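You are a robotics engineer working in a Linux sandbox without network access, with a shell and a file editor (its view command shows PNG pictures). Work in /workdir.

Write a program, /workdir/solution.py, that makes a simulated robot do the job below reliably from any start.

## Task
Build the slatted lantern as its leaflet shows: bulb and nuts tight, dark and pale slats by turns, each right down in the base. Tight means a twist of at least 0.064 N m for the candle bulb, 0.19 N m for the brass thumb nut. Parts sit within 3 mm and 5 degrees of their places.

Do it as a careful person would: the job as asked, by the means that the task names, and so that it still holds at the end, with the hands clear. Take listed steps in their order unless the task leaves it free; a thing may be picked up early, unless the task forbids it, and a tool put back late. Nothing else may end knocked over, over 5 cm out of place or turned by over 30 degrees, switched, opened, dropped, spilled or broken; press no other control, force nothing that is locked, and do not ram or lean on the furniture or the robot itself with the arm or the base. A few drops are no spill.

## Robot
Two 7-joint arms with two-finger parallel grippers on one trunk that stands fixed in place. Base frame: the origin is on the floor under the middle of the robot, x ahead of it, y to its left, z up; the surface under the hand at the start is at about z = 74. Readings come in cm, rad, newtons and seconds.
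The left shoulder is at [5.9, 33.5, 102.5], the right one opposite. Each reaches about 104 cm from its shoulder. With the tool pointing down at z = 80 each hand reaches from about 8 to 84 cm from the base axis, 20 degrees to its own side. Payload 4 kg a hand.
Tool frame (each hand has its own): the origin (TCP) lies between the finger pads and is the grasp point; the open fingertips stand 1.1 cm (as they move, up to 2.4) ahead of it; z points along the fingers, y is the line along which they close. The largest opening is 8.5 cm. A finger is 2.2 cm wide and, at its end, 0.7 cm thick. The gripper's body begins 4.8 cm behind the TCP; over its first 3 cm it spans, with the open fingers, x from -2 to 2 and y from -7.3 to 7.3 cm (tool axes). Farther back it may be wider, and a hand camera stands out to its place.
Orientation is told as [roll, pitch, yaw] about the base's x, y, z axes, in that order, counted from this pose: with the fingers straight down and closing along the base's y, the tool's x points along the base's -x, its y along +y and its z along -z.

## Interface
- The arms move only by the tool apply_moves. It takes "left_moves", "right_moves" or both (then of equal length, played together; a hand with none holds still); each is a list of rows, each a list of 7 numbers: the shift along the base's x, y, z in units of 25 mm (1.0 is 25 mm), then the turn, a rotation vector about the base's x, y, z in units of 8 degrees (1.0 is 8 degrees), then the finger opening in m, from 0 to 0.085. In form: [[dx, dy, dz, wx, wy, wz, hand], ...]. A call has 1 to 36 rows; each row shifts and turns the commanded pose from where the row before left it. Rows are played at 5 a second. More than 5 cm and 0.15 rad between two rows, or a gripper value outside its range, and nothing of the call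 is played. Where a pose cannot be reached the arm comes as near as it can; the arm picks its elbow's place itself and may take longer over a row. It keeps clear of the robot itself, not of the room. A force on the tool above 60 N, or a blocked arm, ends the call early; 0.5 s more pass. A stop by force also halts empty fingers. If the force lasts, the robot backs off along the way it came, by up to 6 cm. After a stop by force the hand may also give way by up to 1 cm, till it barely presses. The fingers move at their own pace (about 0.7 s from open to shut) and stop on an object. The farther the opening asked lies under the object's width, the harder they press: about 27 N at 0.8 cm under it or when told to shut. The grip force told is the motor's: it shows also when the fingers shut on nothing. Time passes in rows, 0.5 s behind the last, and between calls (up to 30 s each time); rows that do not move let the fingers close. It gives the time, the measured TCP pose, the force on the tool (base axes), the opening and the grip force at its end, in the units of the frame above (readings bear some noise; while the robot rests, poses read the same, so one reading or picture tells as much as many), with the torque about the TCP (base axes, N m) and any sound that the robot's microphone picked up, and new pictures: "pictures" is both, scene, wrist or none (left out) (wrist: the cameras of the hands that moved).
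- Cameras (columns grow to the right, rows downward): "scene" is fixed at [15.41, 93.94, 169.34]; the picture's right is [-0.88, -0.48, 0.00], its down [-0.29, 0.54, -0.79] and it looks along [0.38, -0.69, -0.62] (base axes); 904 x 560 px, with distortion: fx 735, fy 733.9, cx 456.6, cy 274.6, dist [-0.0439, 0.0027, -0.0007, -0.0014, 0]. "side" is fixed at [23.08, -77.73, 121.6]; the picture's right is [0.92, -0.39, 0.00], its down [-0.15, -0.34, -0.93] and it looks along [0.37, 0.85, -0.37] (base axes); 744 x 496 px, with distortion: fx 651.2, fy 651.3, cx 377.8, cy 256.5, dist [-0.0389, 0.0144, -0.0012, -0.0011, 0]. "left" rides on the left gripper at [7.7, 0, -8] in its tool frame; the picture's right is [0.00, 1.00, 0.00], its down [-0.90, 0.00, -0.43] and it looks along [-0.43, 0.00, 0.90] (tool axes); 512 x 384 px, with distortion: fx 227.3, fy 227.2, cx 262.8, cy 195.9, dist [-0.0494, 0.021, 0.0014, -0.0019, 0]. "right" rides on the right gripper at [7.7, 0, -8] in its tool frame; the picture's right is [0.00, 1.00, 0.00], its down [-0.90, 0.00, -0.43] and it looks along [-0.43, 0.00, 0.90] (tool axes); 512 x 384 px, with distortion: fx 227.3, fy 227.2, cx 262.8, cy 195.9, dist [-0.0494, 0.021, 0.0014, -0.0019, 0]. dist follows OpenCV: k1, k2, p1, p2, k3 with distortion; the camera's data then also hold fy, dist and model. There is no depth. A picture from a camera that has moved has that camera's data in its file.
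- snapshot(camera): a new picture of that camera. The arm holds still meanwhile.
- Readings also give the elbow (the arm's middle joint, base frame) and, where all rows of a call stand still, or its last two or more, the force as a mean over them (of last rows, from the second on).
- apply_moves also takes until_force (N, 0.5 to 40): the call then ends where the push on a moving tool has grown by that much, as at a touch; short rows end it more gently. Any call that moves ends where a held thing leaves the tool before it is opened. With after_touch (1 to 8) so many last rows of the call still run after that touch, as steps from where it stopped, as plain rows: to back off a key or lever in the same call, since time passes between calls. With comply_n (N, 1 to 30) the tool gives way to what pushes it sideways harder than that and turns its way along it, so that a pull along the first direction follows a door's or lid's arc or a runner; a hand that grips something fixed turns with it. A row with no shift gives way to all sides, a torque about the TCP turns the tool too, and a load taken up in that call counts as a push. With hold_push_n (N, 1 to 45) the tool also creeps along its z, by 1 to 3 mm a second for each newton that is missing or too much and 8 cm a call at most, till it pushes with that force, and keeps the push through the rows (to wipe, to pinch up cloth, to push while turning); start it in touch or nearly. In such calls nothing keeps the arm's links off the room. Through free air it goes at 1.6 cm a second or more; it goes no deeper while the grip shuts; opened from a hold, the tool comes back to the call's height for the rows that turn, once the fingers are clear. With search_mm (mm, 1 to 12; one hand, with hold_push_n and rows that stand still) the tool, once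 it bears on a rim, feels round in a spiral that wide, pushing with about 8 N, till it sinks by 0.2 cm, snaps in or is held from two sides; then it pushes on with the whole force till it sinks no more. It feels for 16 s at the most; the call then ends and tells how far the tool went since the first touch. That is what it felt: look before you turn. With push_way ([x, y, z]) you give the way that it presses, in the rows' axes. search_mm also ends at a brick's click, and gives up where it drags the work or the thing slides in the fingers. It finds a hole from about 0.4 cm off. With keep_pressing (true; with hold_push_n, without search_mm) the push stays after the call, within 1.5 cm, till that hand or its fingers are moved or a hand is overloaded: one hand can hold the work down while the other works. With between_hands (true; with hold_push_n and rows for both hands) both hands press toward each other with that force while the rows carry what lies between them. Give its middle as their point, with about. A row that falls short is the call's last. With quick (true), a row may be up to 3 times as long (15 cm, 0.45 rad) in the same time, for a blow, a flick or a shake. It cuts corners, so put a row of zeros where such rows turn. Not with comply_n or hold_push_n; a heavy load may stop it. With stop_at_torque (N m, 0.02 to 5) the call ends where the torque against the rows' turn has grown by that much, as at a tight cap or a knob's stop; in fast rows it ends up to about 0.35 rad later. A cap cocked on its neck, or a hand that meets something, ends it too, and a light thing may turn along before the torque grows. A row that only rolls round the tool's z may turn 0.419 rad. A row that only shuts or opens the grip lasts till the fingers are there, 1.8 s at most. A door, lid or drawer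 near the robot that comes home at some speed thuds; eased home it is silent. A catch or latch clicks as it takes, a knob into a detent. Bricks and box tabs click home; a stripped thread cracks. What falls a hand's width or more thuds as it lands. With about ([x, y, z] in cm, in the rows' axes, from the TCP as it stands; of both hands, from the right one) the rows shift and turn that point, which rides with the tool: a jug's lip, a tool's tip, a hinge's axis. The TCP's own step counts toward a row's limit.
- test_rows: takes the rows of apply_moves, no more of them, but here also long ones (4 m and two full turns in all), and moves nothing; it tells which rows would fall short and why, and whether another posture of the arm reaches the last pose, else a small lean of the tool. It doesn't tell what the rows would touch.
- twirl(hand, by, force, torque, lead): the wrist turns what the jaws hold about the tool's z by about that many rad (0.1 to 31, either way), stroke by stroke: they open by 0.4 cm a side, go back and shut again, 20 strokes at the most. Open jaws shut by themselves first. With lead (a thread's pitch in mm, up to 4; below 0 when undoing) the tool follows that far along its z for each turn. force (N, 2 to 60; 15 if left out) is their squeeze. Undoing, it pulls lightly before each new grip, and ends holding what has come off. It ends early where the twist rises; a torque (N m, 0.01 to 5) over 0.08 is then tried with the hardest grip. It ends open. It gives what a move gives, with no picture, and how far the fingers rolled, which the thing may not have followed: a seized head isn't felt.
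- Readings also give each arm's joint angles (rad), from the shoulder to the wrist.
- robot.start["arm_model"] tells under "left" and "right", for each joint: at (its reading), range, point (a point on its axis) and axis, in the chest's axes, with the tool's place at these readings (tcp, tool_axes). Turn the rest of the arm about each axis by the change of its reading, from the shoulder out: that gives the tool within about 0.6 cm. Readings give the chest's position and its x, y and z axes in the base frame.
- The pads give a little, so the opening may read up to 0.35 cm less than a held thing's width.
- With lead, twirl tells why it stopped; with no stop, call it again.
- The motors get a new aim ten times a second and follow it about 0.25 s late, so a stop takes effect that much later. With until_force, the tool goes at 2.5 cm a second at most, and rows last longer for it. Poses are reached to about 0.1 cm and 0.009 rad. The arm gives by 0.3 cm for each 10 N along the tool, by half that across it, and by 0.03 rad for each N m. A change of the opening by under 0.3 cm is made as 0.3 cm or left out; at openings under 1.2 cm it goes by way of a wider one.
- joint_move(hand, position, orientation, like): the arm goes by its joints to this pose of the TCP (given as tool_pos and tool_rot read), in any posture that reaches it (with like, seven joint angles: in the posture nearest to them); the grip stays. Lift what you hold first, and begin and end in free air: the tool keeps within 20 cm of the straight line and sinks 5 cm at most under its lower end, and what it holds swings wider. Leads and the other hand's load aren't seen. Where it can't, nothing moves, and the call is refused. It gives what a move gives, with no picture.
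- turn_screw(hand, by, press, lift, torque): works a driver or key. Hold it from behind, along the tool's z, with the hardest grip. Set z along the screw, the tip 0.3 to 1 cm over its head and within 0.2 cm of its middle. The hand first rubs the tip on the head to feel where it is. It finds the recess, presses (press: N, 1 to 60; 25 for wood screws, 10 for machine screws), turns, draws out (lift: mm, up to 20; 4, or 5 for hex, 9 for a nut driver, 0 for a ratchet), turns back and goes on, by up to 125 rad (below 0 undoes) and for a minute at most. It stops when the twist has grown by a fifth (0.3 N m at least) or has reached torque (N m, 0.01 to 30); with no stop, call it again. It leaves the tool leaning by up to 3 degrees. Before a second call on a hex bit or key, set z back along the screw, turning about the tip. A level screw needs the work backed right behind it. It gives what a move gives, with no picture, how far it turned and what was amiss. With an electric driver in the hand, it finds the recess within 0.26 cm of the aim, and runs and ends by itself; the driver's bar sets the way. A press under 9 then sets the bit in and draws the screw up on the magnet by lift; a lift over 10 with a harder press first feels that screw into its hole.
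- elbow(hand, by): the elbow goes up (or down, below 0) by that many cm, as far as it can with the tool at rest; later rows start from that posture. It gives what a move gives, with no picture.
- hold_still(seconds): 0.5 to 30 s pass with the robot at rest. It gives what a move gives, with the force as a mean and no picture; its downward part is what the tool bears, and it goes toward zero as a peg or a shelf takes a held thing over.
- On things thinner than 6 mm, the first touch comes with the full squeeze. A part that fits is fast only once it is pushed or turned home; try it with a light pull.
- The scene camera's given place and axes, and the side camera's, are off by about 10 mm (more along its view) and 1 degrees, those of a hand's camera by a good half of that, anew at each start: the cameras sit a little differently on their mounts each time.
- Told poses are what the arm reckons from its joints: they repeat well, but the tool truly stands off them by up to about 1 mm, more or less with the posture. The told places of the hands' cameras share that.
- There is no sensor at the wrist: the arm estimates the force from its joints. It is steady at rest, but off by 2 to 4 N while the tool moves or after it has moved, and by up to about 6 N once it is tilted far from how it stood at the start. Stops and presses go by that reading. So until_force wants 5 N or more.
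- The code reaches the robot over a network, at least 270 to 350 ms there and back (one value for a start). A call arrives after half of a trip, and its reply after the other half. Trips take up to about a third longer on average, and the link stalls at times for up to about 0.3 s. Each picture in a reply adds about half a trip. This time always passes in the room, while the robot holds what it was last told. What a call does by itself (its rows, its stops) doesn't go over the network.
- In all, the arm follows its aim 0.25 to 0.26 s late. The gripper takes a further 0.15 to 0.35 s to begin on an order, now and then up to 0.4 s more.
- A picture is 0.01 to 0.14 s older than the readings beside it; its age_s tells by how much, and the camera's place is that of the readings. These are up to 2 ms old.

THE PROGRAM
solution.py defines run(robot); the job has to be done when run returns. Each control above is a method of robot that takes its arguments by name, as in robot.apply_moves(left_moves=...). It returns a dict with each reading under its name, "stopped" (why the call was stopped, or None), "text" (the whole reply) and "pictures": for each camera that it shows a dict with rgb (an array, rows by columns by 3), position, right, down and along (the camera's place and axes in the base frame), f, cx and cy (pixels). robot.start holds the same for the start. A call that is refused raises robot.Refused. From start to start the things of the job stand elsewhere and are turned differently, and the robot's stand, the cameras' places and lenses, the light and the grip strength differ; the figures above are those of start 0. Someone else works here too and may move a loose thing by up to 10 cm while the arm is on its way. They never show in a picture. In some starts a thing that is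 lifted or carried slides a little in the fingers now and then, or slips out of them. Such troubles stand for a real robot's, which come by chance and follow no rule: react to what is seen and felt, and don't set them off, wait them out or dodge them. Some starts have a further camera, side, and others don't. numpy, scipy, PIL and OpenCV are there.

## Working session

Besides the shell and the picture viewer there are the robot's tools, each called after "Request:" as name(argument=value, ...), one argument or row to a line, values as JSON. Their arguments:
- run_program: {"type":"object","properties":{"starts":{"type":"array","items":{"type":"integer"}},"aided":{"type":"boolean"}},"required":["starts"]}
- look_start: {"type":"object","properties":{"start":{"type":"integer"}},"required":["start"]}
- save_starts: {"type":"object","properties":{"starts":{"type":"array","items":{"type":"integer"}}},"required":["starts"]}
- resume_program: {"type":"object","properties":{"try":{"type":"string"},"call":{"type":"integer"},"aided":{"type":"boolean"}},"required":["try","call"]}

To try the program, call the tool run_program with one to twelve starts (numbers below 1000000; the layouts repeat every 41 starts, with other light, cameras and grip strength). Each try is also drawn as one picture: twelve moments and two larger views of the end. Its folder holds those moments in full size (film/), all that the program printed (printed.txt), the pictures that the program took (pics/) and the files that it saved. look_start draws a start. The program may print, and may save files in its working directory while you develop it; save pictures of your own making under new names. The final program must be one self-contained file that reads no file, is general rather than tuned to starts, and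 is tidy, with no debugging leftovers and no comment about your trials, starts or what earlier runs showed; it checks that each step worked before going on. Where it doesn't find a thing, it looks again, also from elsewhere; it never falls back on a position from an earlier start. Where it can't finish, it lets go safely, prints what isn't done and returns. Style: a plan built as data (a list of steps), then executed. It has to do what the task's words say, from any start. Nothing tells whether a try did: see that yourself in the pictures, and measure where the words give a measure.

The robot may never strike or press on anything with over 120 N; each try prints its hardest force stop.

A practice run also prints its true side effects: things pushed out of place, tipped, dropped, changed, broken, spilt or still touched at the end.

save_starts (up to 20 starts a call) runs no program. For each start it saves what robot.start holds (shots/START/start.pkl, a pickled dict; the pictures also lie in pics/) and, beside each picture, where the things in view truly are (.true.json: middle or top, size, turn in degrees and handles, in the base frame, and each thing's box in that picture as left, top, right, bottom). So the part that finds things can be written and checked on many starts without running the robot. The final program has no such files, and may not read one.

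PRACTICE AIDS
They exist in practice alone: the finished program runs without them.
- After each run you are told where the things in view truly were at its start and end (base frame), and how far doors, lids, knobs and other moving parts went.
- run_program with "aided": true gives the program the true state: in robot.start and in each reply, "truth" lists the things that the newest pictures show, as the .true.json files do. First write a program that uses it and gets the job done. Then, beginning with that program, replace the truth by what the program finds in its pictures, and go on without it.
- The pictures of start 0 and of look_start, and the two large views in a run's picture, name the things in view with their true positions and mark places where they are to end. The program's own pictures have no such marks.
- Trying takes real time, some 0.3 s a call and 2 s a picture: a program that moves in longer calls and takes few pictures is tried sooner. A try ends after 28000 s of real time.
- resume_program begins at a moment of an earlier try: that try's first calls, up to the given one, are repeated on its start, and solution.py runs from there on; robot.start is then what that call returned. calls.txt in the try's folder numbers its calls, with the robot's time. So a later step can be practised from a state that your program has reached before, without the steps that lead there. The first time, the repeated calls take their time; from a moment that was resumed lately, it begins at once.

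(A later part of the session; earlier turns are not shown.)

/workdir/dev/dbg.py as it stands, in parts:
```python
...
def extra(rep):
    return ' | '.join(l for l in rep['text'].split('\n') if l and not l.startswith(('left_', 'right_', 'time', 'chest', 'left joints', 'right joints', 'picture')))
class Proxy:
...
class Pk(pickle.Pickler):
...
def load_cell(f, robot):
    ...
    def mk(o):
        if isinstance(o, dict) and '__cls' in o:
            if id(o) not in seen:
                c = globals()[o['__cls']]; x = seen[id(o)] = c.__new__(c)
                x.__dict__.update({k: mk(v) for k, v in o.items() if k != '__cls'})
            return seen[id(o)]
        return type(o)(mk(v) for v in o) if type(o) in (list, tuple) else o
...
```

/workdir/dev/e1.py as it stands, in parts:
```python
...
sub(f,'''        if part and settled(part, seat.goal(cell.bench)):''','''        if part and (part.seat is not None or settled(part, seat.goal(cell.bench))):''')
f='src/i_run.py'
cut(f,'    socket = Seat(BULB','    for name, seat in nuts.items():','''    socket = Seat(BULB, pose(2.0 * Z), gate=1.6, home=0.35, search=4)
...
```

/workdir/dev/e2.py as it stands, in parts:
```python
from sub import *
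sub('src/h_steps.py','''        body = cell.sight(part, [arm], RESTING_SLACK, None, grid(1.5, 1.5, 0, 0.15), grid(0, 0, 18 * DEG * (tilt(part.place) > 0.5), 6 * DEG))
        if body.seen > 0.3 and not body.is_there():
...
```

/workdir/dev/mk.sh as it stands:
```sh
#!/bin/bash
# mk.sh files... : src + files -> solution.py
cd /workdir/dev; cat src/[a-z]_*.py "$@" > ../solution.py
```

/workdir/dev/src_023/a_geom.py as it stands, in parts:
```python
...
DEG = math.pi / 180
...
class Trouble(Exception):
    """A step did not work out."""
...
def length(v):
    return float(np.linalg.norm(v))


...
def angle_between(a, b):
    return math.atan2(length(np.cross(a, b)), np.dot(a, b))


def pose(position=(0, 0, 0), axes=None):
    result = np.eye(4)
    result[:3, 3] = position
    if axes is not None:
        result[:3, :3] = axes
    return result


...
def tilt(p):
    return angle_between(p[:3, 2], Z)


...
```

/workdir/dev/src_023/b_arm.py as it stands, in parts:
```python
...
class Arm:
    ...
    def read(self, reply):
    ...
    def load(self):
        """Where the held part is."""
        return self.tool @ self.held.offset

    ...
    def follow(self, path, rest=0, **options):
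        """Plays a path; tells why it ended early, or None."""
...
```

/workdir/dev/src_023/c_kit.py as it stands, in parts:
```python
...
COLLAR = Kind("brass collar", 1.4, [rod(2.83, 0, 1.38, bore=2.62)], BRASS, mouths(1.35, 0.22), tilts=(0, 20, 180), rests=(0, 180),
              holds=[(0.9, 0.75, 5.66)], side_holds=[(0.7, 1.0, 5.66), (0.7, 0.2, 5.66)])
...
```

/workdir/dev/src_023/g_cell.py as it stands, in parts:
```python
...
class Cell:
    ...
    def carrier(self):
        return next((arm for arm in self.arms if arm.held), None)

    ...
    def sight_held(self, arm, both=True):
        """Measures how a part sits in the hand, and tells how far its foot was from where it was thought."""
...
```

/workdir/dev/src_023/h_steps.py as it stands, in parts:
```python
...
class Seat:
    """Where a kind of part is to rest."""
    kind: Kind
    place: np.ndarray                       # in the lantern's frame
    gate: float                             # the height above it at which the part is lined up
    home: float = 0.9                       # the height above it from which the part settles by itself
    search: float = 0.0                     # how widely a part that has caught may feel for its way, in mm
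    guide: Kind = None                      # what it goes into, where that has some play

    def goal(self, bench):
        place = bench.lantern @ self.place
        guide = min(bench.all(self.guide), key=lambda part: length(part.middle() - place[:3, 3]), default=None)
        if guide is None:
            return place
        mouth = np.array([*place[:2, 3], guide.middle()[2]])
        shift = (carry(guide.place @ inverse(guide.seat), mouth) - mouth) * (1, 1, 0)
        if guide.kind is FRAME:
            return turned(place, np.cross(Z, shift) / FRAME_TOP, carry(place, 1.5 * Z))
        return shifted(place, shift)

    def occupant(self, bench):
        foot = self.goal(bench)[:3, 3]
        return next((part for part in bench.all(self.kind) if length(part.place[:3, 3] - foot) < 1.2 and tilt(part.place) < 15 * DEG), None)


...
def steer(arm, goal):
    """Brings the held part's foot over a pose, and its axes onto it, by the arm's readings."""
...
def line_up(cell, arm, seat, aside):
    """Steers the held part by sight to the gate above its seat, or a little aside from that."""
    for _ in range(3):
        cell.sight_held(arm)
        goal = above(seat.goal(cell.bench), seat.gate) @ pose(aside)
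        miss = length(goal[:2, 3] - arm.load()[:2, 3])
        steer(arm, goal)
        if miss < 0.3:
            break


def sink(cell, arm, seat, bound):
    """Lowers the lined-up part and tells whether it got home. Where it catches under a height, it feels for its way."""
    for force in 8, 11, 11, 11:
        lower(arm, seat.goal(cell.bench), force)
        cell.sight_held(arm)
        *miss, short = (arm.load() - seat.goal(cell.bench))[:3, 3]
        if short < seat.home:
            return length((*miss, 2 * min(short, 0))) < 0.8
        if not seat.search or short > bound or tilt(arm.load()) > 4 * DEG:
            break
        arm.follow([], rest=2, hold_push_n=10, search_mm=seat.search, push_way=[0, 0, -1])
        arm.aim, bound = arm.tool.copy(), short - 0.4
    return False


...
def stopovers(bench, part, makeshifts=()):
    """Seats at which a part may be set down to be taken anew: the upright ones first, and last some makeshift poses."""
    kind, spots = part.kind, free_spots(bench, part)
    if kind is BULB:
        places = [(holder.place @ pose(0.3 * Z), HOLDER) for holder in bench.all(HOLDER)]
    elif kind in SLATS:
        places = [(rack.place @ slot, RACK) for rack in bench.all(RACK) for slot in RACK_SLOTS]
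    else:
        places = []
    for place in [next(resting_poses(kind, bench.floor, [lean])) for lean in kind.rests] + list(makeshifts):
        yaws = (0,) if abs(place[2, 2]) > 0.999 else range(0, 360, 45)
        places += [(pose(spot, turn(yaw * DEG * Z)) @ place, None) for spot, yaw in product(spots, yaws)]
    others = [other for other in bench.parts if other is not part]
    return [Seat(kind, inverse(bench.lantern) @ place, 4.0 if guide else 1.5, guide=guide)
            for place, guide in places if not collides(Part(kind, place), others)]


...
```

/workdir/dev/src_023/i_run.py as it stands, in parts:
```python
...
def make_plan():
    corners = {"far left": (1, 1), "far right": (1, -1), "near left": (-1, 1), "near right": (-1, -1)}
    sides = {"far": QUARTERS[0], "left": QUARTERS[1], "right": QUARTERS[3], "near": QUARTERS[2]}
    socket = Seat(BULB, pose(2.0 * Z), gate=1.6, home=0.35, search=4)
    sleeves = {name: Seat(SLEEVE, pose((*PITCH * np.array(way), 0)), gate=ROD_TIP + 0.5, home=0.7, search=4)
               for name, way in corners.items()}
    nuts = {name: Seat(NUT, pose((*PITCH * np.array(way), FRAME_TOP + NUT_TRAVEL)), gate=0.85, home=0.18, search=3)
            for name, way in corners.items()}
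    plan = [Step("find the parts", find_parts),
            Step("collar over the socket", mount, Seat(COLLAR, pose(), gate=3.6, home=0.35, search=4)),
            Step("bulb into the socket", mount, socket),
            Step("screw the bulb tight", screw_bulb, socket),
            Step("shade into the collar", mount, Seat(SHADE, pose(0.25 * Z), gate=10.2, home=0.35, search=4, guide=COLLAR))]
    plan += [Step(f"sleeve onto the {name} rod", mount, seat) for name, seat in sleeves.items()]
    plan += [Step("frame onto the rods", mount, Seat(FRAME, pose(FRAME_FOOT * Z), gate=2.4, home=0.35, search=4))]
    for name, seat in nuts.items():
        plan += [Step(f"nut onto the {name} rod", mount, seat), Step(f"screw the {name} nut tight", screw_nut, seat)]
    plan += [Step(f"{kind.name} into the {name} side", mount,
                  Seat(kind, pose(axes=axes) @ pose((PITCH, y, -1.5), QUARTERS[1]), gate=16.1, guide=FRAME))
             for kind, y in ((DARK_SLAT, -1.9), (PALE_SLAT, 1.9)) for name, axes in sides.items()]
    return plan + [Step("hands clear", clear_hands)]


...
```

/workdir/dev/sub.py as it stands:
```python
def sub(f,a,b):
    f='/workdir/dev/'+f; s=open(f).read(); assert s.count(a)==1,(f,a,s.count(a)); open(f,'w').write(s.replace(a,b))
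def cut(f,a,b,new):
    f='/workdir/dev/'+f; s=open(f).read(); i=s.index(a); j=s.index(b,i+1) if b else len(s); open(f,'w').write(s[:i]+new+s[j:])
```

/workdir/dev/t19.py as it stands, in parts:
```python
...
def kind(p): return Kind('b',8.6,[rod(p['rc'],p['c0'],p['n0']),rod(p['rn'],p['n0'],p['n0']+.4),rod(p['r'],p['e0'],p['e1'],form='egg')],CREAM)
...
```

```bash
cd /workdir/dev; export OMP_NUM_THREADS=1; cat > /tmp/e.py <<'E'
exec(open('sub.py').read())
f='src/h_steps.py'
sub(f,'''    guide: Kind = None                      # what it goes into, where that has some play
''','''    lean: float = 5 * DEG                   # how far askew it may be pushed on or let go
    guide: Kind = None                      # what it goes into, where that has some play
''')
sub(f,'''        miss = length(goal[:2, 3] - arm.load()[:2, 3])
        steer(arm, goal)
''','''        miss = length(goal[:2, 3] - arm.load()[:2, 3])
        if angle_between(arm.load()[:3, 2], goal[:3, 2]) > 9 * DEG:
            raise Trouble(f"the {seat.kind.name} has turned in the fingers")
        steer(arm, goal)
''')
sub(f,'''        *miss, short = (arm.load() - seat.goal(cell.bench))[:3, 3]
        if short < seat.home:
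            return length((*miss, 2 * min(short, 0))) < 0.8
        if not seat.search or short > bound or tilt(arm.load()) > 4 * DEG:
            break
''','''        goal = seat.goal(cell.bench)
        *miss, short = (arm.load() - goal)[:3, 3]
        if length((*miss, 2 * min(short, 0))) > 0.8 or angle_between(arm.load()[:3, 2], goal[:3, 2]) > seat.lean:
            break
        if short < seat.home:
            return True
        if not seat.search or short > bound:
            break
''')
sub(f,'4.0 if guide else 1.5, guide=guide)','4.0 if guide else 1.5, lean=25 * DEG, guide=guide)')
sub('src/i_run.py','Seat(COLLAR, pose(), gate=3.6, home=0.35, search=4)','Seat(COLLAR, pose(), gate=4.0, home=0.35, search=4, lean=25 * DEG)')
E
python /tmp/e.py; grep -n "def angle_between" -A3 src/a_geom.py
cat > x_col.py <<'E'

CASES = {106: ('023_start106', 68), 220: ('023_start220', 40), 83: ('021_start83', 74), 89: ('022_start89', 44)}
_hrun = run
def run(robot):
    global T0
    T0 = time.time(); sys.stdout = open('log.txt', 'w', buffering=1); p = Proxy(robot)
    here = np.array(robot.start['left_tool_pos'])
    def cellof(c): return load_cell(f'/workdir/runs/{c[0]}/sight_{c[1]:03d}.pkl', p)['cell']
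    case = min(CASES.values(), key=lambda c: length(cellof(c).arms[0].tool[:3, 3] - here))
    cell = cellof(case); p.n = case[1]; cell.__dict__.setdefault('dim_spots', []); print(case)
    for a in cell.arms: a.reply = robot.start
    seat = make_plan()[1].seat; arm = cell.carrier()
    try:
        cell.sight_held(arm)
        arm.follow([], rest=2, hold_push_n=10, search_mm=seat.search, push_way=[0, 0, -1]); print(extra(arm.reply))
        arm.aim = arm.tool.copy()
        print('sink', sink(cell, arm, seat, 2.4))
    except Exception: traceback.print_exc(file=sys.stdout)
    sys.stdout = sys.__stdout__; print(open('log.txt').read())
E
./mk.sh dbg.py x_col.py; sed -n '66,70p' /workdir/runs/023_start106/calls.txt; sed -n '38,42p' /workdir/runs/023_start220/calls.txt
```

```text
54:def angle_between(a, b):
55-    return math.atan2(length(np.cross(a, b)), np.dot(a, b))
56-
57-
66 148.0 s apply_moves
67 149.0 s apply_moves
68 151.4 s apply_moves
69 151.7 s snapshot
70 152.1 s snapshot
38 93.8 s apply_moves
39 94.8 s apply_moves
40 97.1 s apply_moves
41 97.5 s snapshot
42 98.0 s snapshot
```

Request:
resume_program(
  try="023_start106",
  call=68,
)

```text
start 106: the program crashed; ended at 152 s after 0 calls; force stops 0; side effects: ln collar is still touched; picture: runs/024_start106/film.png
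truly, at the start (base frame, cm): brass collar middle [73.3, 22.2, 75.9], turned 94.0 degrees; opal shade middle [52.2, 41.2, 80.7], turned -169.0 degrees; top frame middle [72.5, 38.0, 76.9], turned -90.0 degrees; corner sleeve middle [58.5, 45.0, 81.7], turned -90.0 degrees; corner sleeve middle [58.5, 39.5, 81.7], turned -90.0 degrees; corner sleeve middle [58.5, 34.0, 81.7], turned -90.0 degrees; corner sleeve middle [58.5, 28.5, 81.7], turned -90.0 degrees; dark slat middle [56.0, -16.4, 84.4], turned 0.0 degrees; pale slat middle [65.0, -21.4, 84.4], turned 0.0 degrees; dark slat middle [56.0, -26.4, 84.4], turned 0.0 degrees; pale slat middle [56.0, -21.4, 84.4], turned 0.0 degrees; dark slat middle [65.0, -31.4, 84.4], turned 0.0 degrees; pale slat middle [65.0, -16.4, 84.4], turned 0.0 degrees; dark slat middle [65.0, -26.4, 84.4], turned 0.0 degrees; pale slat middle [56.0, -31.4, 84.4], turned 0.0 degrees; candle bulb middle [55.8, -9.2, 77.0], turned 166.0 degrees
truly, at the end (base frame, cm): brass collar middle [67.2, 6.0, 81.1], turned 64.0 degrees; opal shade middle [52.2, 41.2, 80.7], turned -169.0 degrees; top frame middle [72.5, 38.0, 76.9], turned -90.0 degrees; corner sleeve middle [58.5, 45.0, 81.7], turned -90.0 degrees; corner sleeve middle [58.5, 39.5, 81.7], turned -90.0 degrees; corner sleeve middle [58.5, 34.0, 81.7], turned -90.0 degrees; corner sleeve middle [58.5, 28.5, 81.7], turned -90.0 degrees; dark slat middle [56.0, -16.4, 84.4], turned 0.0 degrees; pale slat middle [65.0, -21.4, 84.4], turned 0.0 degrees; dark slat middle [56.0, -26.4, 84.4], turned 0.0 degrees; pale slat middle [56.0, -21.4, 84.4], turned 0.0 degrees; dark slat middle [65.0, -31.4, 84.4], turned 0.0 degrees; pale slat middle [65.0, -16.4, 84.4], turned 0.0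 degrees; dark slat middle [65.0, -26.4, 84.4], turned 0.0 degrees; pale slat middle [56.0, -31.4, 84.4], turned 0.0 degrees; candle bulb middle [55.8, -9.2, 77.0], turned 166.0 degrees
Traceback (most recent call last):
  File "solution.py", line 2492, in run
    case = min(CASES.values(), key=lambda c: length(cellof(c).arms[0].tool[:3, 3] - here))
  File "solution.py", line 2492, in <lambda>
    case = min(CASES.values(), key=lambda c: length(cellof(c).arms[0].tool[:3, 3] - here))
                                                    ~~~~~~^^^
  File "solution.py", line 2491, in cellof
    def cellof(c): return load_cell(f'/workdir/runs/{c[0]}/sight_{c[1]:03d}.pkl', p)['cell']
                          ~~~~~~~~~^^^^^^^^^^^^^^^^^^^^^^^^^^^^^^^^^^^^^^^^^^^^^^^^^
  File "solution.py", line 2422, in load_cell
    out = mk(raw); b = (out['cell'] if isinstance(out, dict) else out).bench
                       ^^^^^^^^^^^^^^^^^^^^^^^^^^^^^^^^^^^^^^^^^^^^^^^^^^^^^
AttributeError: 'dict' object has no attribute 'bench'
```

Request:
resume_program(
  try="023_start220",
  call=40,
)

```text
start 220: the program crashed; ended at 97 s after 0 calls; force stops 0; side effects: ln collar is still touched; picture: runs/025_start220/film.png
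truly, at the start (base frame, cm): brass collar middle [72.9, 19.2, 75.9], turned 87.0 degrees; opal shade middle [51.9, 13.7, 80.7], turned -4.0 degrees; top frame middle [72.5, 33.0, 76.9], turned -90.0 degrees; corner sleeve middle [58.5, 40.0, 81.7], turned -90.0 degrees; corner sleeve middle [58.5, 34.5, 81.7], turned -90.0 degrees; corner sleeve middle [58.5, 29.0, 81.7], turned -90.0 degrees; corner sleeve middle [58.5, 23.5, 81.7], turned -90.0 degrees; dark slat middle [56.0, -21.3, 84.4], turned 0.0 degrees; pale slat middle [65.0, -26.3, 84.4], turned 0.0 degrees; dark slat middle [56.0, -31.3, 84.4], turned 0.0 degrees; pale slat middle [56.0, -26.3, 84.4], turned 0.0 degrees; dark slat middle [65.0, -36.3, 84.4], turned 0.0 degrees; pale slat middle [65.0, -21.3, 84.4], turned 0.0 degrees; dark slat middle [65.0, -31.3, 84.4], turned 0.0 degrees; pale slat middle [56.0, -36.3, 84.4], turned 0.0 degrees; candle bulb middle [61.5, -13.5, 79.8], turned -90.0 degrees
truly, at the end (base frame, cm): brass collar middle [67.2, 1.0, 81.2], turned 57.0 degrees; opal shade middle [51.9, 13.7, 80.7], turned -4.0 degrees; top frame middle [72.5, 33.0, 76.9], turned -90.0 degrees; corner sleeve middle [58.5, 40.0, 81.7], turned -90.0 degrees; corner sleeve middle [58.5, 34.5, 81.7], turned -90.0 degrees; corner sleeve middle [58.5, 29.0, 81.7], turned -90.0 degrees; corner sleeve middle [58.5, 23.5, 81.7], turned -90.0 degrees; dark slat middle [56.0, -21.3, 84.4], turned 0.0 degrees; pale slat middle [65.0, -26.3, 84.4], turned 0.0 degrees; dark slat middle [56.0, -31.3, 84.4], turned 0.0 degrees; pale slat middle [56.0, -26.3, 84.4], turned 0.0 degrees; dark slat middle [65.0, -36.3, 84.4], turned 0.0 degrees; pale slat middle [65.0, -21.3, 84.4], turned 0.0 degrees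; dark slat middle [65.0, -31.3, 84.4], turned 0.0 degrees; pale slat middle [56.0, -36.3, 84.4], turned 0.0 degrees; candle bulb middle [61.5, -13.5, 79.8], turned -90.0 degrees
Traceback (most recent call last):
  File "solution.py", line 2492, in run
    case = min(CASES.values(), key=lambda c: length(cellof(c).arms[0].tool[:3, 3] - here))
  File "solution.py", line 2492, in <lambda>
    case = min(CASES.values(), key=lambda c: length(cellof(c).arms[0].tool[:3, 3] - here))
                                                    ~~~~~~^^^
  File "solution.py", line 2491, in cellof
    def cellof(c): return load_cell(f'/workdir/runs/{c[0]}/sight_{c[1]:03d}.pkl', p)['cell']
                          ~~~~~~~~~^^^^^^^^^^^^^^^^^^^^^^^^^^^^^^^^^^^^^^^^^^^^^^^^^
  File "solution.py", line 2422, in load_cell
    out = mk(raw); b = (out['cell'] if isinstance(out, dict) else out).bench
                       ^^^^^^^^^^^^^^^^^^^^^^^^^^^^^^^^^^^^^^^^^^^^^^^^^^^^^
AttributeError: 'dict' object has no attribute 'bench'
```

```bash
cd /workdir/dev; python - <<'E'
exec(open('sub.py').read())
sub('dbg.py',"out = mk(raw); b =","out = mk(raw) if '__cls' in raw else {k: mk(v) for k, v in raw.items()}; b =")
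E
./mk.sh dbg.py x_col.py; cd /tmp; python - <<'E'
g={}
exec(open('/workdir/solution.py').read(),g)
print(g['load_cell']('/workdir/runs/023_start106/sight_068.pkl',None)['cell'].arms[0].tool)
E
```

```text
[[-0.95  0.01  0.31 66.89]
 [ 0.01  1.    0.01  5.93]
 [-0.31  0.01 -0.95 82.69]
 [ 0.    0.    0.    1.  ]]
```

Request:
resume_program(
  try="023_start106",
  call=68,
)

```text
start 106: the program ran to its end; ended at 175 s after 6 calls; force stops 0; side effects: ln base is still touched; ln collar is still touched; picture: runs/026_start106/film.png
truly, at the start (base frame, cm): brass collar middle [73.3, 22.2, 75.9], turned 94.0 degrees; opal shade middle [52.2, 41.2, 80.7], turned -169.0 degrees; top frame middle [72.5, 38.0, 76.9], turned -90.0 degrees; corner sleeve middle [58.5, 45.0, 81.7], turned -90.0 degrees; corner sleeve middle [58.5, 39.5, 81.7], turned -90.0 degrees; corner sleeve middle [58.5, 34.0, 81.7], turned -90.0 degrees; corner sleeve middle [58.5, 28.5, 81.7], turned -90.0 degrees; dark slat middle [56.0, -16.4, 84.4], turned 0.0 degrees; pale slat middle [65.0, -21.4, 84.4], turned 0.0 degrees; dark slat middle [56.0, -26.4, 84.4], turned 0.0 degrees; pale slat middle [56.0, -21.4, 84.4], turned 0.0 degrees; dark slat middle [65.0, -31.4, 84.4], turned 0.0 degrees; pale slat middle [65.0, -16.4, 84.4], turned 0.0 degrees; dark slat middle [65.0, -26.4, 84.4], turned 0.0 degrees; pale slat middle [56.0, -31.4, 84.4], turned 0.0 degrees; candle bulb middle [55.8, -9.2, 77.0], turned 166.0 degrees
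truly, at the end (base frame, cm): brass collar middle [66.8, 5.9, 78.3], turned 57.0 degrees; opal shade middle [52.2, 41.2, 80.7], turned -169.0 degrees; top frame middle [72.5, 38.0, 76.9], turned -90.0 degrees; corner sleeve middle [58.5, 45.0, 81.7], turned -90.0 degrees; corner sleeve middle [58.5, 39.5, 81.7], turned -90.0 degrees; corner sleeve middle [58.5, 34.0, 81.7], turned -90.0 degrees; corner sleeve middle [58.5, 28.5, 81.7], turned -90.0 degrees; dark slat middle [56.0, -16.5, 84.4], turned 0.0 degrees; pale slat middle [65.0, -21.5, 84.4], turned 0.0 degrees; dark slat middle [56.0, -26.5, 84.4], turned 0.0 degrees; pale slat middle [56.0, -21.5, 84.4], turned 0.0 degrees; dark slat middle [65.0, -31.5, 84.4], turned 0.0 degrees; pale slat middle [65.0, -16.5, 84.4], turned 0.0 degrees; dark slat middle [65.0, -26.5, 84.4], turned 0.0 degrees; pale slat middle [56.0, -31.5, 84.4], turned 0.0 degrees; candle bulb middle [55.8, -9.2, 77.0], turned 166.0 degrees
('023_start106', 68)
    sight 70 lr brass collar: [66.96  5.97 80.51] ax [20.4 -1.5] tilt 20.4 hd -0.2 moved [-0.19 -0.01  0.14] 20.8deg merit 0.52 agr 0.66 seen 1.66 cpu 0.4
the left tool went since the first touch: [-0.24, -0.06, 0.01]
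    lower 72 short 0.08 miss [-0.42 -0.11] f [ 4.9  4.3 11.3] op 5.6 
    sight 74 lr brass collar: [66.89  5.91 77.73] ax [ 0.5 -0.6] tilt 0.8 hd -0.4 moved [0.29 0.02 0.01] 19.3deg merit 0.53 agr 0.61 seen 1.25 cpu 0.4
sink True
```

Request:
resume_program(
  try="023_start220",
  call=40,
)

```text
start 220: the program ran to its end; ended at 106 s after 6 calls; force stops 0; side effects: ln collar is still touched; picture: runs/027_start220/film.png
truly, at the start (base frame, cm): brass collar middle [72.9, 19.2, 75.9], turned 87.0 degrees; opal shade middle [51.9, 13.7, 80.7], turned -4.0 degrees; top frame middle [72.5, 33.0, 76.9], turned -90.0 degrees; corner sleeve middle [58.5, 40.0, 81.7], turned -90.0 degrees; corner sleeve middle [58.5, 34.5, 81.7], turned -90.0 degrees; corner sleeve middle [58.5, 29.0, 81.7], turned -90.0 degrees; corner sleeve middle [58.5, 23.5, 81.7], turned -90.0 degrees; dark slat middle [56.0, -21.3, 84.4], turned 0.0 degrees; pale slat middle [65.0, -26.3, 84.4], turned 0.0 degrees; dark slat middle [56.0, -31.3, 84.4], turned 0.0 degrees; pale slat middle [56.0, -26.3, 84.4], turned 0.0 degrees; dark slat middle [65.0, -36.3, 84.4], turned 0.0 degrees; pale slat middle [65.0, -21.3, 84.4], turned 0.0 degrees; dark slat middle [65.0, -31.3, 84.4], turned 0.0 degrees; pale slat middle [56.0, -36.3, 84.4], turned 0.0 degrees; candle bulb middle [61.5, -13.5, 79.8], turned -90.0 degrees
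truly, at the end (base frame, cm): brass collar middle [67.1, 0.9, 78.3], turned 56.0 degrees; opal shade middle [51.9, 13.7, 80.7], turned -4.0 degrees; top frame middle [72.5, 33.0, 76.9], turned -90.0 degrees; corner sleeve middle [58.5, 40.0, 81.7], turned -90.0 degrees; corner sleeve middle [58.5, 34.5, 81.7], turned -90.0 degrees; corner sleeve middle [58.5, 29.0, 81.7], turned -90.0 degrees; corner sleeve middle [58.5, 23.5, 81.7], turned -90.0 degrees; dark slat middle [56.0, -21.3, 84.4], turned 0.0 degrees; pale slat middle [65.0, -26.3, 84.4], turned 0.0 degrees; dark slat middle [56.0, -31.3, 84.4], turned 0.0 degrees; pale slat middle [56.0, -26.3, 84.4], turned 0.0 degrees; dark slat middle [65.0, -36.3, 84.4], turned 0.0 degrees; pale slat middle [65.0, -21.3, 84.4], turned 0.0 degrees; dark slat middle [65.0, -31.3, 84.4], turned 0.0 degrees; pale slat middle [56.0, -36.3, 84.4], turned 0.0 degrees; candle bulb middle [61.5, -13.5, 79.8], turned -90.0 degrees
('023_start220', 40)
    sight 42 lr brass collar: [67.07  0.91 80.69] ax [18.8 -1.1] tilt 18.8 hd 0.4 moved [-0.1  -0.06  0.33] 18.8deg merit 0.51 agr 0.59 seen 1.60 cpu 0.4
the left tool went since the first touch: [-0.02, 0.05, -0.62] | stopped in row 2 (left hand): it sank and bears again, or is held from two sides; the commanded pose is now the measured one
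    lower 44 short 0.28 miss [-0.07 -0.09] f [0.3 0.5 0.7] op 5.62 TOUCH
    sight 46 lr brass collar: [67.15  0.87 77.52] ax [ 2.6 -0.1] tilt 2.6 hd -0.2 moved [ 0.14  0.02 -0.33] 15.4deg merit 0.56 agr 0.56 seen 1.16 cpu 0.4
sink True
```

```bash
cd /workdir/dev; grep -n "STEP 2[2-6]" /workdir/runs/023_start101/log.txt; ./lg 023_start101 24 25 | cut -c1-200 | tail -32
```

```text
290:STEP 22 call 755 t=2011.8 real 4093: pale slat into the far side
300:STEP 23 call 782 t=2073.3 real 4227: pale slat into the left side
314:STEP 24 call 817 t=2151.7 real 4428: pale slat into the right side
336:STEP 25 call 869 t=2250.6 real 4787: pale slat into the near side
348:STEP 26 call 899 t=2314.8 real 4922: hands clear
STEP 24 call 817 t=2151.7 real 4428: pale slat into the right side
 pick 817 right [55.33 -26.48 94.23] yaw -0 lean 25 open 2.3 cost 0.94
 sight 819 r pale slat: [56.04 -26.38 75.56] ax [-0.1 -0.6] hd 179.9 moved [0.02 -0.13 0.] 0.1deg merit 0.27 seen 0.89
 sight 825 r pale slat: [68.76 -5.01 95.15] ax [0.2 0.] hd -0.8 moved [-0.09 -0.24 0.04] 0.7deg merit 0.76 seen 1.00
 watch 826 [68.81 9.99 102.08] yaw -90 lean 35
 sight 829 lr pale slat: [68.8 -5.08 92.23] ax [0.1 -0.2] hd -0.6 moved [-0.01 0.1 0.03] 0.5deg merit 0.84 seen 1.73 | frame off [-0.03 -0.03 0.02] -0.6
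 steer 831 x2 miss [0.02 -0.06 -0.04] ax [0.06 0.26] tool [68.12 -4.86 110.79] yaw -0 lean 25
 lower 833 short 0.50 miss [0.1 -0.07] f [-1.8 1.5 2.7] op 0.48 TOUCH
 sight 835 lr pale slat: [68.78 -5.16 77.14] ax [-0. 0.6] hd 0.6 moved [-0.23 -0.2 0.6] 1.1deg merit 0.12 seen 0.63 | frame off [-0.02 -0.03 0.01] -0.6
 sight 838 lr pale slat: [68.88 -4.94 92.06] ax [-0.4 0.2] hd -0.4 moved [0.19 0.15 -0.07] 0.6deg merit 0.76 seen 1.73 | frame off [-0.04 -0. 0.02] -0.7
 steer 840 x2 miss [-0.05 0.04 0.11] ax [0.02 0.34] tool [68. -4.69 110.4] yaw -0 lean 26
 lower 842 short 1.04 miss [0.02 -0.11] f [0.3 -0.6 3.2] op 0.48 TOUCH
 sight 844 lr pale slat: [68.79 -5. 77.07] ax [-0.1 0.2] hd -0.3 moved [-0.13 0. -0.01] 0.5deg merit 0.15 seen 0.66 | frame off [-0.03 -0.03 0.01] -0.6
 sight 847 lr pale slat: [68.86 -4.96 91.83] ax [-0.8 0.5] hd -0.2 moved [0.28 -0.08 -0.21] 1.0deg merit 0.78 seen 1.76 | frame off [-0.04 -0.01 0.02] -0.7
 steer 849 x2 miss [-0.04 0.02 -0.06] ax [-0.2 -0.05] tool [67.93 -4.71 110.46] yaw -0 lean 26
 lower 851 short 2.18 miss [-0.04 0.07] f [1. -2.2 3.2] op 0.52 TOUCH
 sight 853 lr pale slat: [69.27 -4.91 78.24] ax [-2.2 0.1] hd -0.6 moved [0.4 -0.09 0.02] 1.4deg merit 0.32 seen 0.82 | frame off [-0.04 -0.03 0.01] -0.7
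 sight 856 lr pale slat: [68.93 -4.83 92.03] ax [-1.3 0.1] hd -0.3 moved [-0.08 -0.09 -0.1] 0.6deg merit 0.81 seen 1.72 | frame off [-0.03 -0. 0.02] -0.6
 steer 861 x5 miss [0.02 -0.02 -0.01] ax [0.02 -0.18] tool [68.03 -5.01 110.61] yaw -1 lean 24
 lower 863 short 0.74 miss [0.21 -0.05] f [-0.1 3.9 1.9] op 0.52 TOUCH
 sight 865 lr pale slat: [68.81 -4.66 76.81] ax [-0.2 -1.1] hd -0.7 moved [-0.31 0.28 0.04] 1.1deg merit 0.29 seen 0.65 | frame off [-0.03 -0.04 0.01] -0.7
 sight 869 lr pale slat: [68.77 -4.95 76.09] ax [0. 0.1] hd -0.5 moved [-0.14 -0.06 0.05] 0.8deg merit 0.13 seen 0.69 | frame off [-0.03 -0.03 0.01] -0.7
STEP 25 call 869 t=2250.6 real 4787: pale slat into the near side
```

```bash
cd /workdir/dev; ./mk.sh dbg.py; rm -rf src_028; cp -r src src_028; python -c "
g={}
exec(open('/workdir/solution.py').read(),g); print(len(g['make_plan']()))"
```

```text
27
```

Request:
run_program(
  starts=[261,108,111,113],
)

```text
start 261: the program ran to its end; ended at 2121 s after 863 calls; force stops 0; side effects: none; picture: runs/028_start261/film.png
truly, at the start (base frame, cm): brass collar middle [72.9, 19.2, 75.9], turned 87.0 degrees; opal shade middle [51.9, 13.7, 80.7], turned -4.0 degrees; top frame middle [72.5, 33.0, 76.9], turned -90.0 degrees; corner sleeve middle [58.5, 40.0, 81.7], turned -90.0 degrees; corner sleeve middle [58.5, 34.5, 81.7], turned -90.0 degrees; corner sleeve middle [58.5, 29.0, 81.7], turned -90.0 degrees; corner sleeve middle [58.5, 23.5, 81.7], turned -90.0 degrees; dark slat middle [56.0, -21.3, 84.4], turned 0.0 degrees; pale slat middle [65.0, -26.3, 84.4], turned 0.0 degrees; dark slat middle [56.0, -31.3, 84.4], turned 0.0 degrees; pale slat middle [56.0, -26.3, 84.4], turned 0.0 degrees; dark slat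 middle [65.0, -36.3, 84.4], turned 0.0 degrees; pale slat middle [65.0, -21.3, 84.4], turned 0.0 degrees; dark slat middle [65.0, -31.3, 84.4], turned 0.0 degrees; pale slat middle [56.0, -36.3, 84.4], turned 0.0 degrees; candle bulb middle [61.5, -13.5, 79.8], turned -90.0 degrees
truly, at the end (base frame, cm): brass collar middle [67.0, 0.9, 78.3], turned 57.0 degrees; opal shade middle [67.0, 0.9, 83.4], turned -5.0 degrees; top frame middle [67.0, 1.0, 91.1], turned -91.0 degrees; corner sleeve middle [61.1, -4.8, 84.1], turned -106.0 degrees; corner sleeve middle [61.2, 6.7, 84.1], turned -105.0 degrees; corner sleeve middle [72.7, -4.9, 84.1], turned -123.0 degrees; corner sleeve middle [72.8, 6.7, 84.1], turned -92.0 degrees; dark slat middle [72.8, -1.0, 85.0], turned -91.0 degrees; pale slat middle [65.1, 6.8, 85.0], turned 0.0 degrees; dark slat middle [65.0, -4.8, 85.0], turned -1.0 degrees; pale slat middle [68.8, -4.8, 85.0], turned 0.0 degrees; dark slat middle [61.2, 2.9, 85.0], turned 90.0 degrees; pale slat middle [72.8, 2.8, 85.0], turned 89.0 degrees; dark slat middle [68.9, 6.8, 85.0], turned 0.0 degrees; pale slat middle [61.2, -0.9, 85.0], turned 90.0 degrees; candle bulb middle [67.0, 0.9, 83.0], turned -69.0 degrees
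nut onto the near right rod: the left arm stopped: stopped in row 5 (left hand): the held thing left the tool; the commanded pose is now the measured one
pale slat into the right side: the pale slat does not go into its place
The lantern is built.
END call 863 t=2120.5 real 4570 pics 280

start 108: the program ran to its end; ended at 1880 s after 772 calls; force stops 0; side effects: none; picture: runs/028_start108/film.png
truly, at the start (base frame, cm): brass collar middle [73.9, 21.2, 75.9], turned -145.0 degrees; opal shade middle [51.3, 45.8, 80.7], turned 132.0 degrees; top frame middle [72.5, 38.0, 76.9], turned -90.0 degrees; corner sleeve middle [58.5, 45.0, 81.7], turned -90.0 degrees; corner sleeve middle [58.5, 39.5, 81.7], turned -90.0 degrees; corner sleeve middle [58.5, 34.0, 81.7], turned -90.0 degrees; corner sleeve middle [58.5, 28.5, 81.7], turned -90.0 degrees; dark slat middle [56.0, -16.3, 84.4], turned 0.0 degrees; pale slat middle [65.0, -21.3, 84.4], turned 0.0 degrees; dark slat middle [56.0, -26.3, 84.4], turned 0.0 degrees; pale slat middle [56.0, -21.3, 84.4], turned 0.0 degrees; dark slat middle [65.0, -31.3, 84.4], turned 0.0 degrees; pale slat middle [65.0, -16.3, 84.4], turned 0.0 degrees; dark slat middle [65.0, -26.3, 84.4], turned 0.0 degrees; pale slat middle [56.0, -31.3, 84.4], turned 0.0 degrees; candle bulb middle [66.5, -10.0, 77.0], turned 42.0 degrees
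truly, at the end (base frame, cm): brass collar middle [67.1, 6.0, 78.3], turned -147.0 degrees; opal shade middle [67.1, 5.9, 83.4], turned 100.0 degrees; top frame middle [67.0, 6.0, 91.1], turned 179.0 degrees; corner sleeve middle [61.1, 0.3, 84.1], turned -136.0 degrees; corner sleeve middle [61.3, 11.9, 84.1], turned -104.0 degrees; corner sleeve middle [72.7, 0.1, 84.1], turned -129.0 degrees; corner sleeve middle [72.9, 11.6, 84.1], turned -111.0 degrees; dark slat middle [72.8, 4.0, 85.0], turned -91.0 degrees; pale slat middle [65.2, 11.8, 85.0], turned 0.0 degrees; dark slat middle [65.0, 0.2, 85.0], turned -1.0 degrees; pale slat middle [68.8, 0.2, 85.0], turned 0.0 degrees; dark slat middle [61.2, 8.0, 85.0], turned 89.0 degrees; pale slat middle [72.8, 7.8, 85.0], turned 89.0 degrees; dark slat middle [69.0, 11.8, 85.0], turned 0.0 degrees; pale slat middle [61.2, 4.2, 85.0], turned 90.0 degrees; candle bulb middle [67.0, 6.0, 83.0], turned 99.0 degrees
sleeve onto the far right rod: the left arm stopped: stopped in row 4 (left hand): the held thing left the tool; the commanded pose is now the measured one
dark slat into the far side: the left arm stopped: stopped in row 5 (left hand): the held thing left the tool; the commanded pose is now the measured one
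The lantern is built.
END call 772 t=1880.1 real 3744 pics 240

start 111: the program ran to its end; ended at 2034 s after 865 calls; force stops 0; side effects: none; picture: runs/028_start111/film.png
truly, at the start (base frame, cm): brass collar middle [76.0, 22.0, 75.9], turned -90.0 degrees; opal shade middle [68.6, 23.4, 80.7], turned 72.0 degrees; top frame middle [72.5, 38.0, 76.9], turned -90.0 degrees; corner sleeve middle [58.5, 45.0, 81.7], turned -90.0 degrees; corner sleeve middle [58.5, 39.5, 81.7], turned -90.0 degrees; corner sleeve middle [58.5, 34.0, 81.7], turned -90.0 degrees; corner sleeve middle [58.5, 28.5, 81.7], turned -90.0 degrees; dark slat middle [56.0, -16.3, 84.4], turned 0.0 degrees; pale slat middle [65.0, -21.3, 84.4], turned 0.0 degrees; dark slat middle [56.0, -26.3, 84.4], turned 0.0 degrees; pale slat middle [56.0, -21.3, 84.4], turned 0.0 degrees; dark slat middle [65.0, -31.3, 84.4], turned 0.0 degrees; pale slat middle [65.0, -16.3, 84.4], turned 0.0 degrees; dark slat middle [65.0, -26.3, 84.4], turned 0.0 degrees; pale slat middle [56.0, -31.3, 84.4], turned 0.0 degrees; candle bulb middle [64.3, -12.1, 77.0], turned 6.0 degrees
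truly, at the end (base frame, cm): brass collar middle [67.0, 6.0, 78.3], turned -121.0 degrees; opal shade middle [67.0, 5.9, 83.4], turned 42.0 degrees; top frame middle [66.9, 6.0, 91.1], turned 180.0 degrees; corner sleeve middle [61.2, 11.8, 84.1], turned -119.0 degrees; corner sleeve middle [61.1, 0.2, 84.1], turned -113.0 degrees; corner sleeve middle [72.7, 0.1, 84.1], turned 158.0 degrees; corner sleeve middle [72.8, 11.7, 84.1], turned -105.0 degrees; dark slat middle [72.7, 4.0, 85.0], turned -91.0 degrees; pale slat middle [65.1, 11.8, 85.0], turned 0.0 degrees; dark slat middle [65.0, 0.2, 85.0], turned 0.0 degrees; pale slat middle [68.8, 0.1, 85.0], turned 0.0 degrees; dark slat middle [61.1, 7.9, 85.0], turned 90.0 degrees; pale slat middle [72.8, 7.8, 85.0], turned 90.0 degrees; dark slat middle [68.9, 11.7, 85.0], turned 0.0 degrees; pale slat middle [61.1, 4.1, 85.0], turned 90.0 degrees; candle bulb middle [67.0, 5.9, 83.0], turned 28.0 degrees
sleeve onto the far right rod: the left arm stopped: stopped in row 6 (left hand): the held thing left the tool; the commanded pose is now the measured one
sleeve onto the near left rod: the left arm stopped: stopped in row 5 (left hand): the held thing left the tool; the commanded pose is now the measured one
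The lantern is built.
END call 865 t=2033.4 real 4119 pics 266

start 113: the program ran to its end; ended at 1988 s after 801 calls; force stops 0; side effects: none; picture: runs/028_start113/film.png
truly, at the start (base frame, cm): brass collar middle [73.5, 24.4, 75.9], turned 56.0 degrees; opal shade middle [63.5, 22.9, 80.7], turned -117.0 degrees; top frame middle [72.5, 38.0, 76.9], turned -90.0 degrees; corner sleeve middle [58.5, 45.0, 81.7], turned -90.0 degrees; corner sleeve middle [58.5, 39.5, 81.7], turned -90.0 degrees; corner sleeve middle [58.5, 34.0, 81.7], turned -90.0 degrees; corner sleeve middle [58.5, 28.5, 81.7], turned -90.0 degrees; dark slat middle [56.0, -16.3, 84.4], turned 0.0 degrees; pale slat middle [65.0, -21.3, 84.4], turned 0.0 degrees; dark slat middle [56.0, -26.3, 84.4], turned 0.0 degrees; pale slat middle [56.0, -21.3, 84.4], turned 0.0 degrees; dark slat middle [65.0, -31.3, 84.4], turned 0.0 degrees; pale slat middle [65.0, -16.3, 84.4], turned 0.0 degrees; dark slat middle [65.0, -26.3, 84.4], turned 0.0 degrees; pale slat middle [56.0, -31.3, 84.4], turned 0.0 degrees; candle bulb middle [65.4, -11.9, 77.0], turned -6.0 degrees
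truly, at the end (base frame, cm): brass collar middle [67.2, 5.9, 78.3], turned 10.0 degrees; opal shade middle [67.2, 5.9, 83.4], turned -117.0 degrees; top frame middle [67.1, 6.0, 91.1], turned 180.0 degrees; corner sleeve middle [61.2, 0.2, 84.1], turned -135.0 degrees; corner sleeve middle [61.3, 11.8, 84.1], turned -96.0 degrees; corner sleeve middle [72.8, 0.2, 84.1], turned -123.0 degrees; corner sleeve middle [73.0, 11.7, 84.1], turned -106.0 degrees; dark slat middle [72.8, 4.0, 85.0], turned -90.0 degrees; pale slat middle [65.2, 11.8, 85.0], turned 0.0 degrees; dark slat middle [65.1, 0.2, 85.0], turned 0.0 degrees; pale slat middle [68.9, 0.1, 85.0], turned 0.0 degrees; dark slat middle [61.3, 7.9, 85.0], turned 90.0 degrees; pale slat middle [72.9, 7.8, 85.0], turned 90.0 degrees; dark slat middle [69.0, 11.8, 85.0], turned 0.0 degrees; pale slat middle [61.3, 4.1, 85.0], turned 90.0 degrees; candle bulb middle [67.1, 6.0, 83.0], turned 134.0 degrees
The lantern is built.
END call 801 t=1988.1 real 4105 pics 238
```

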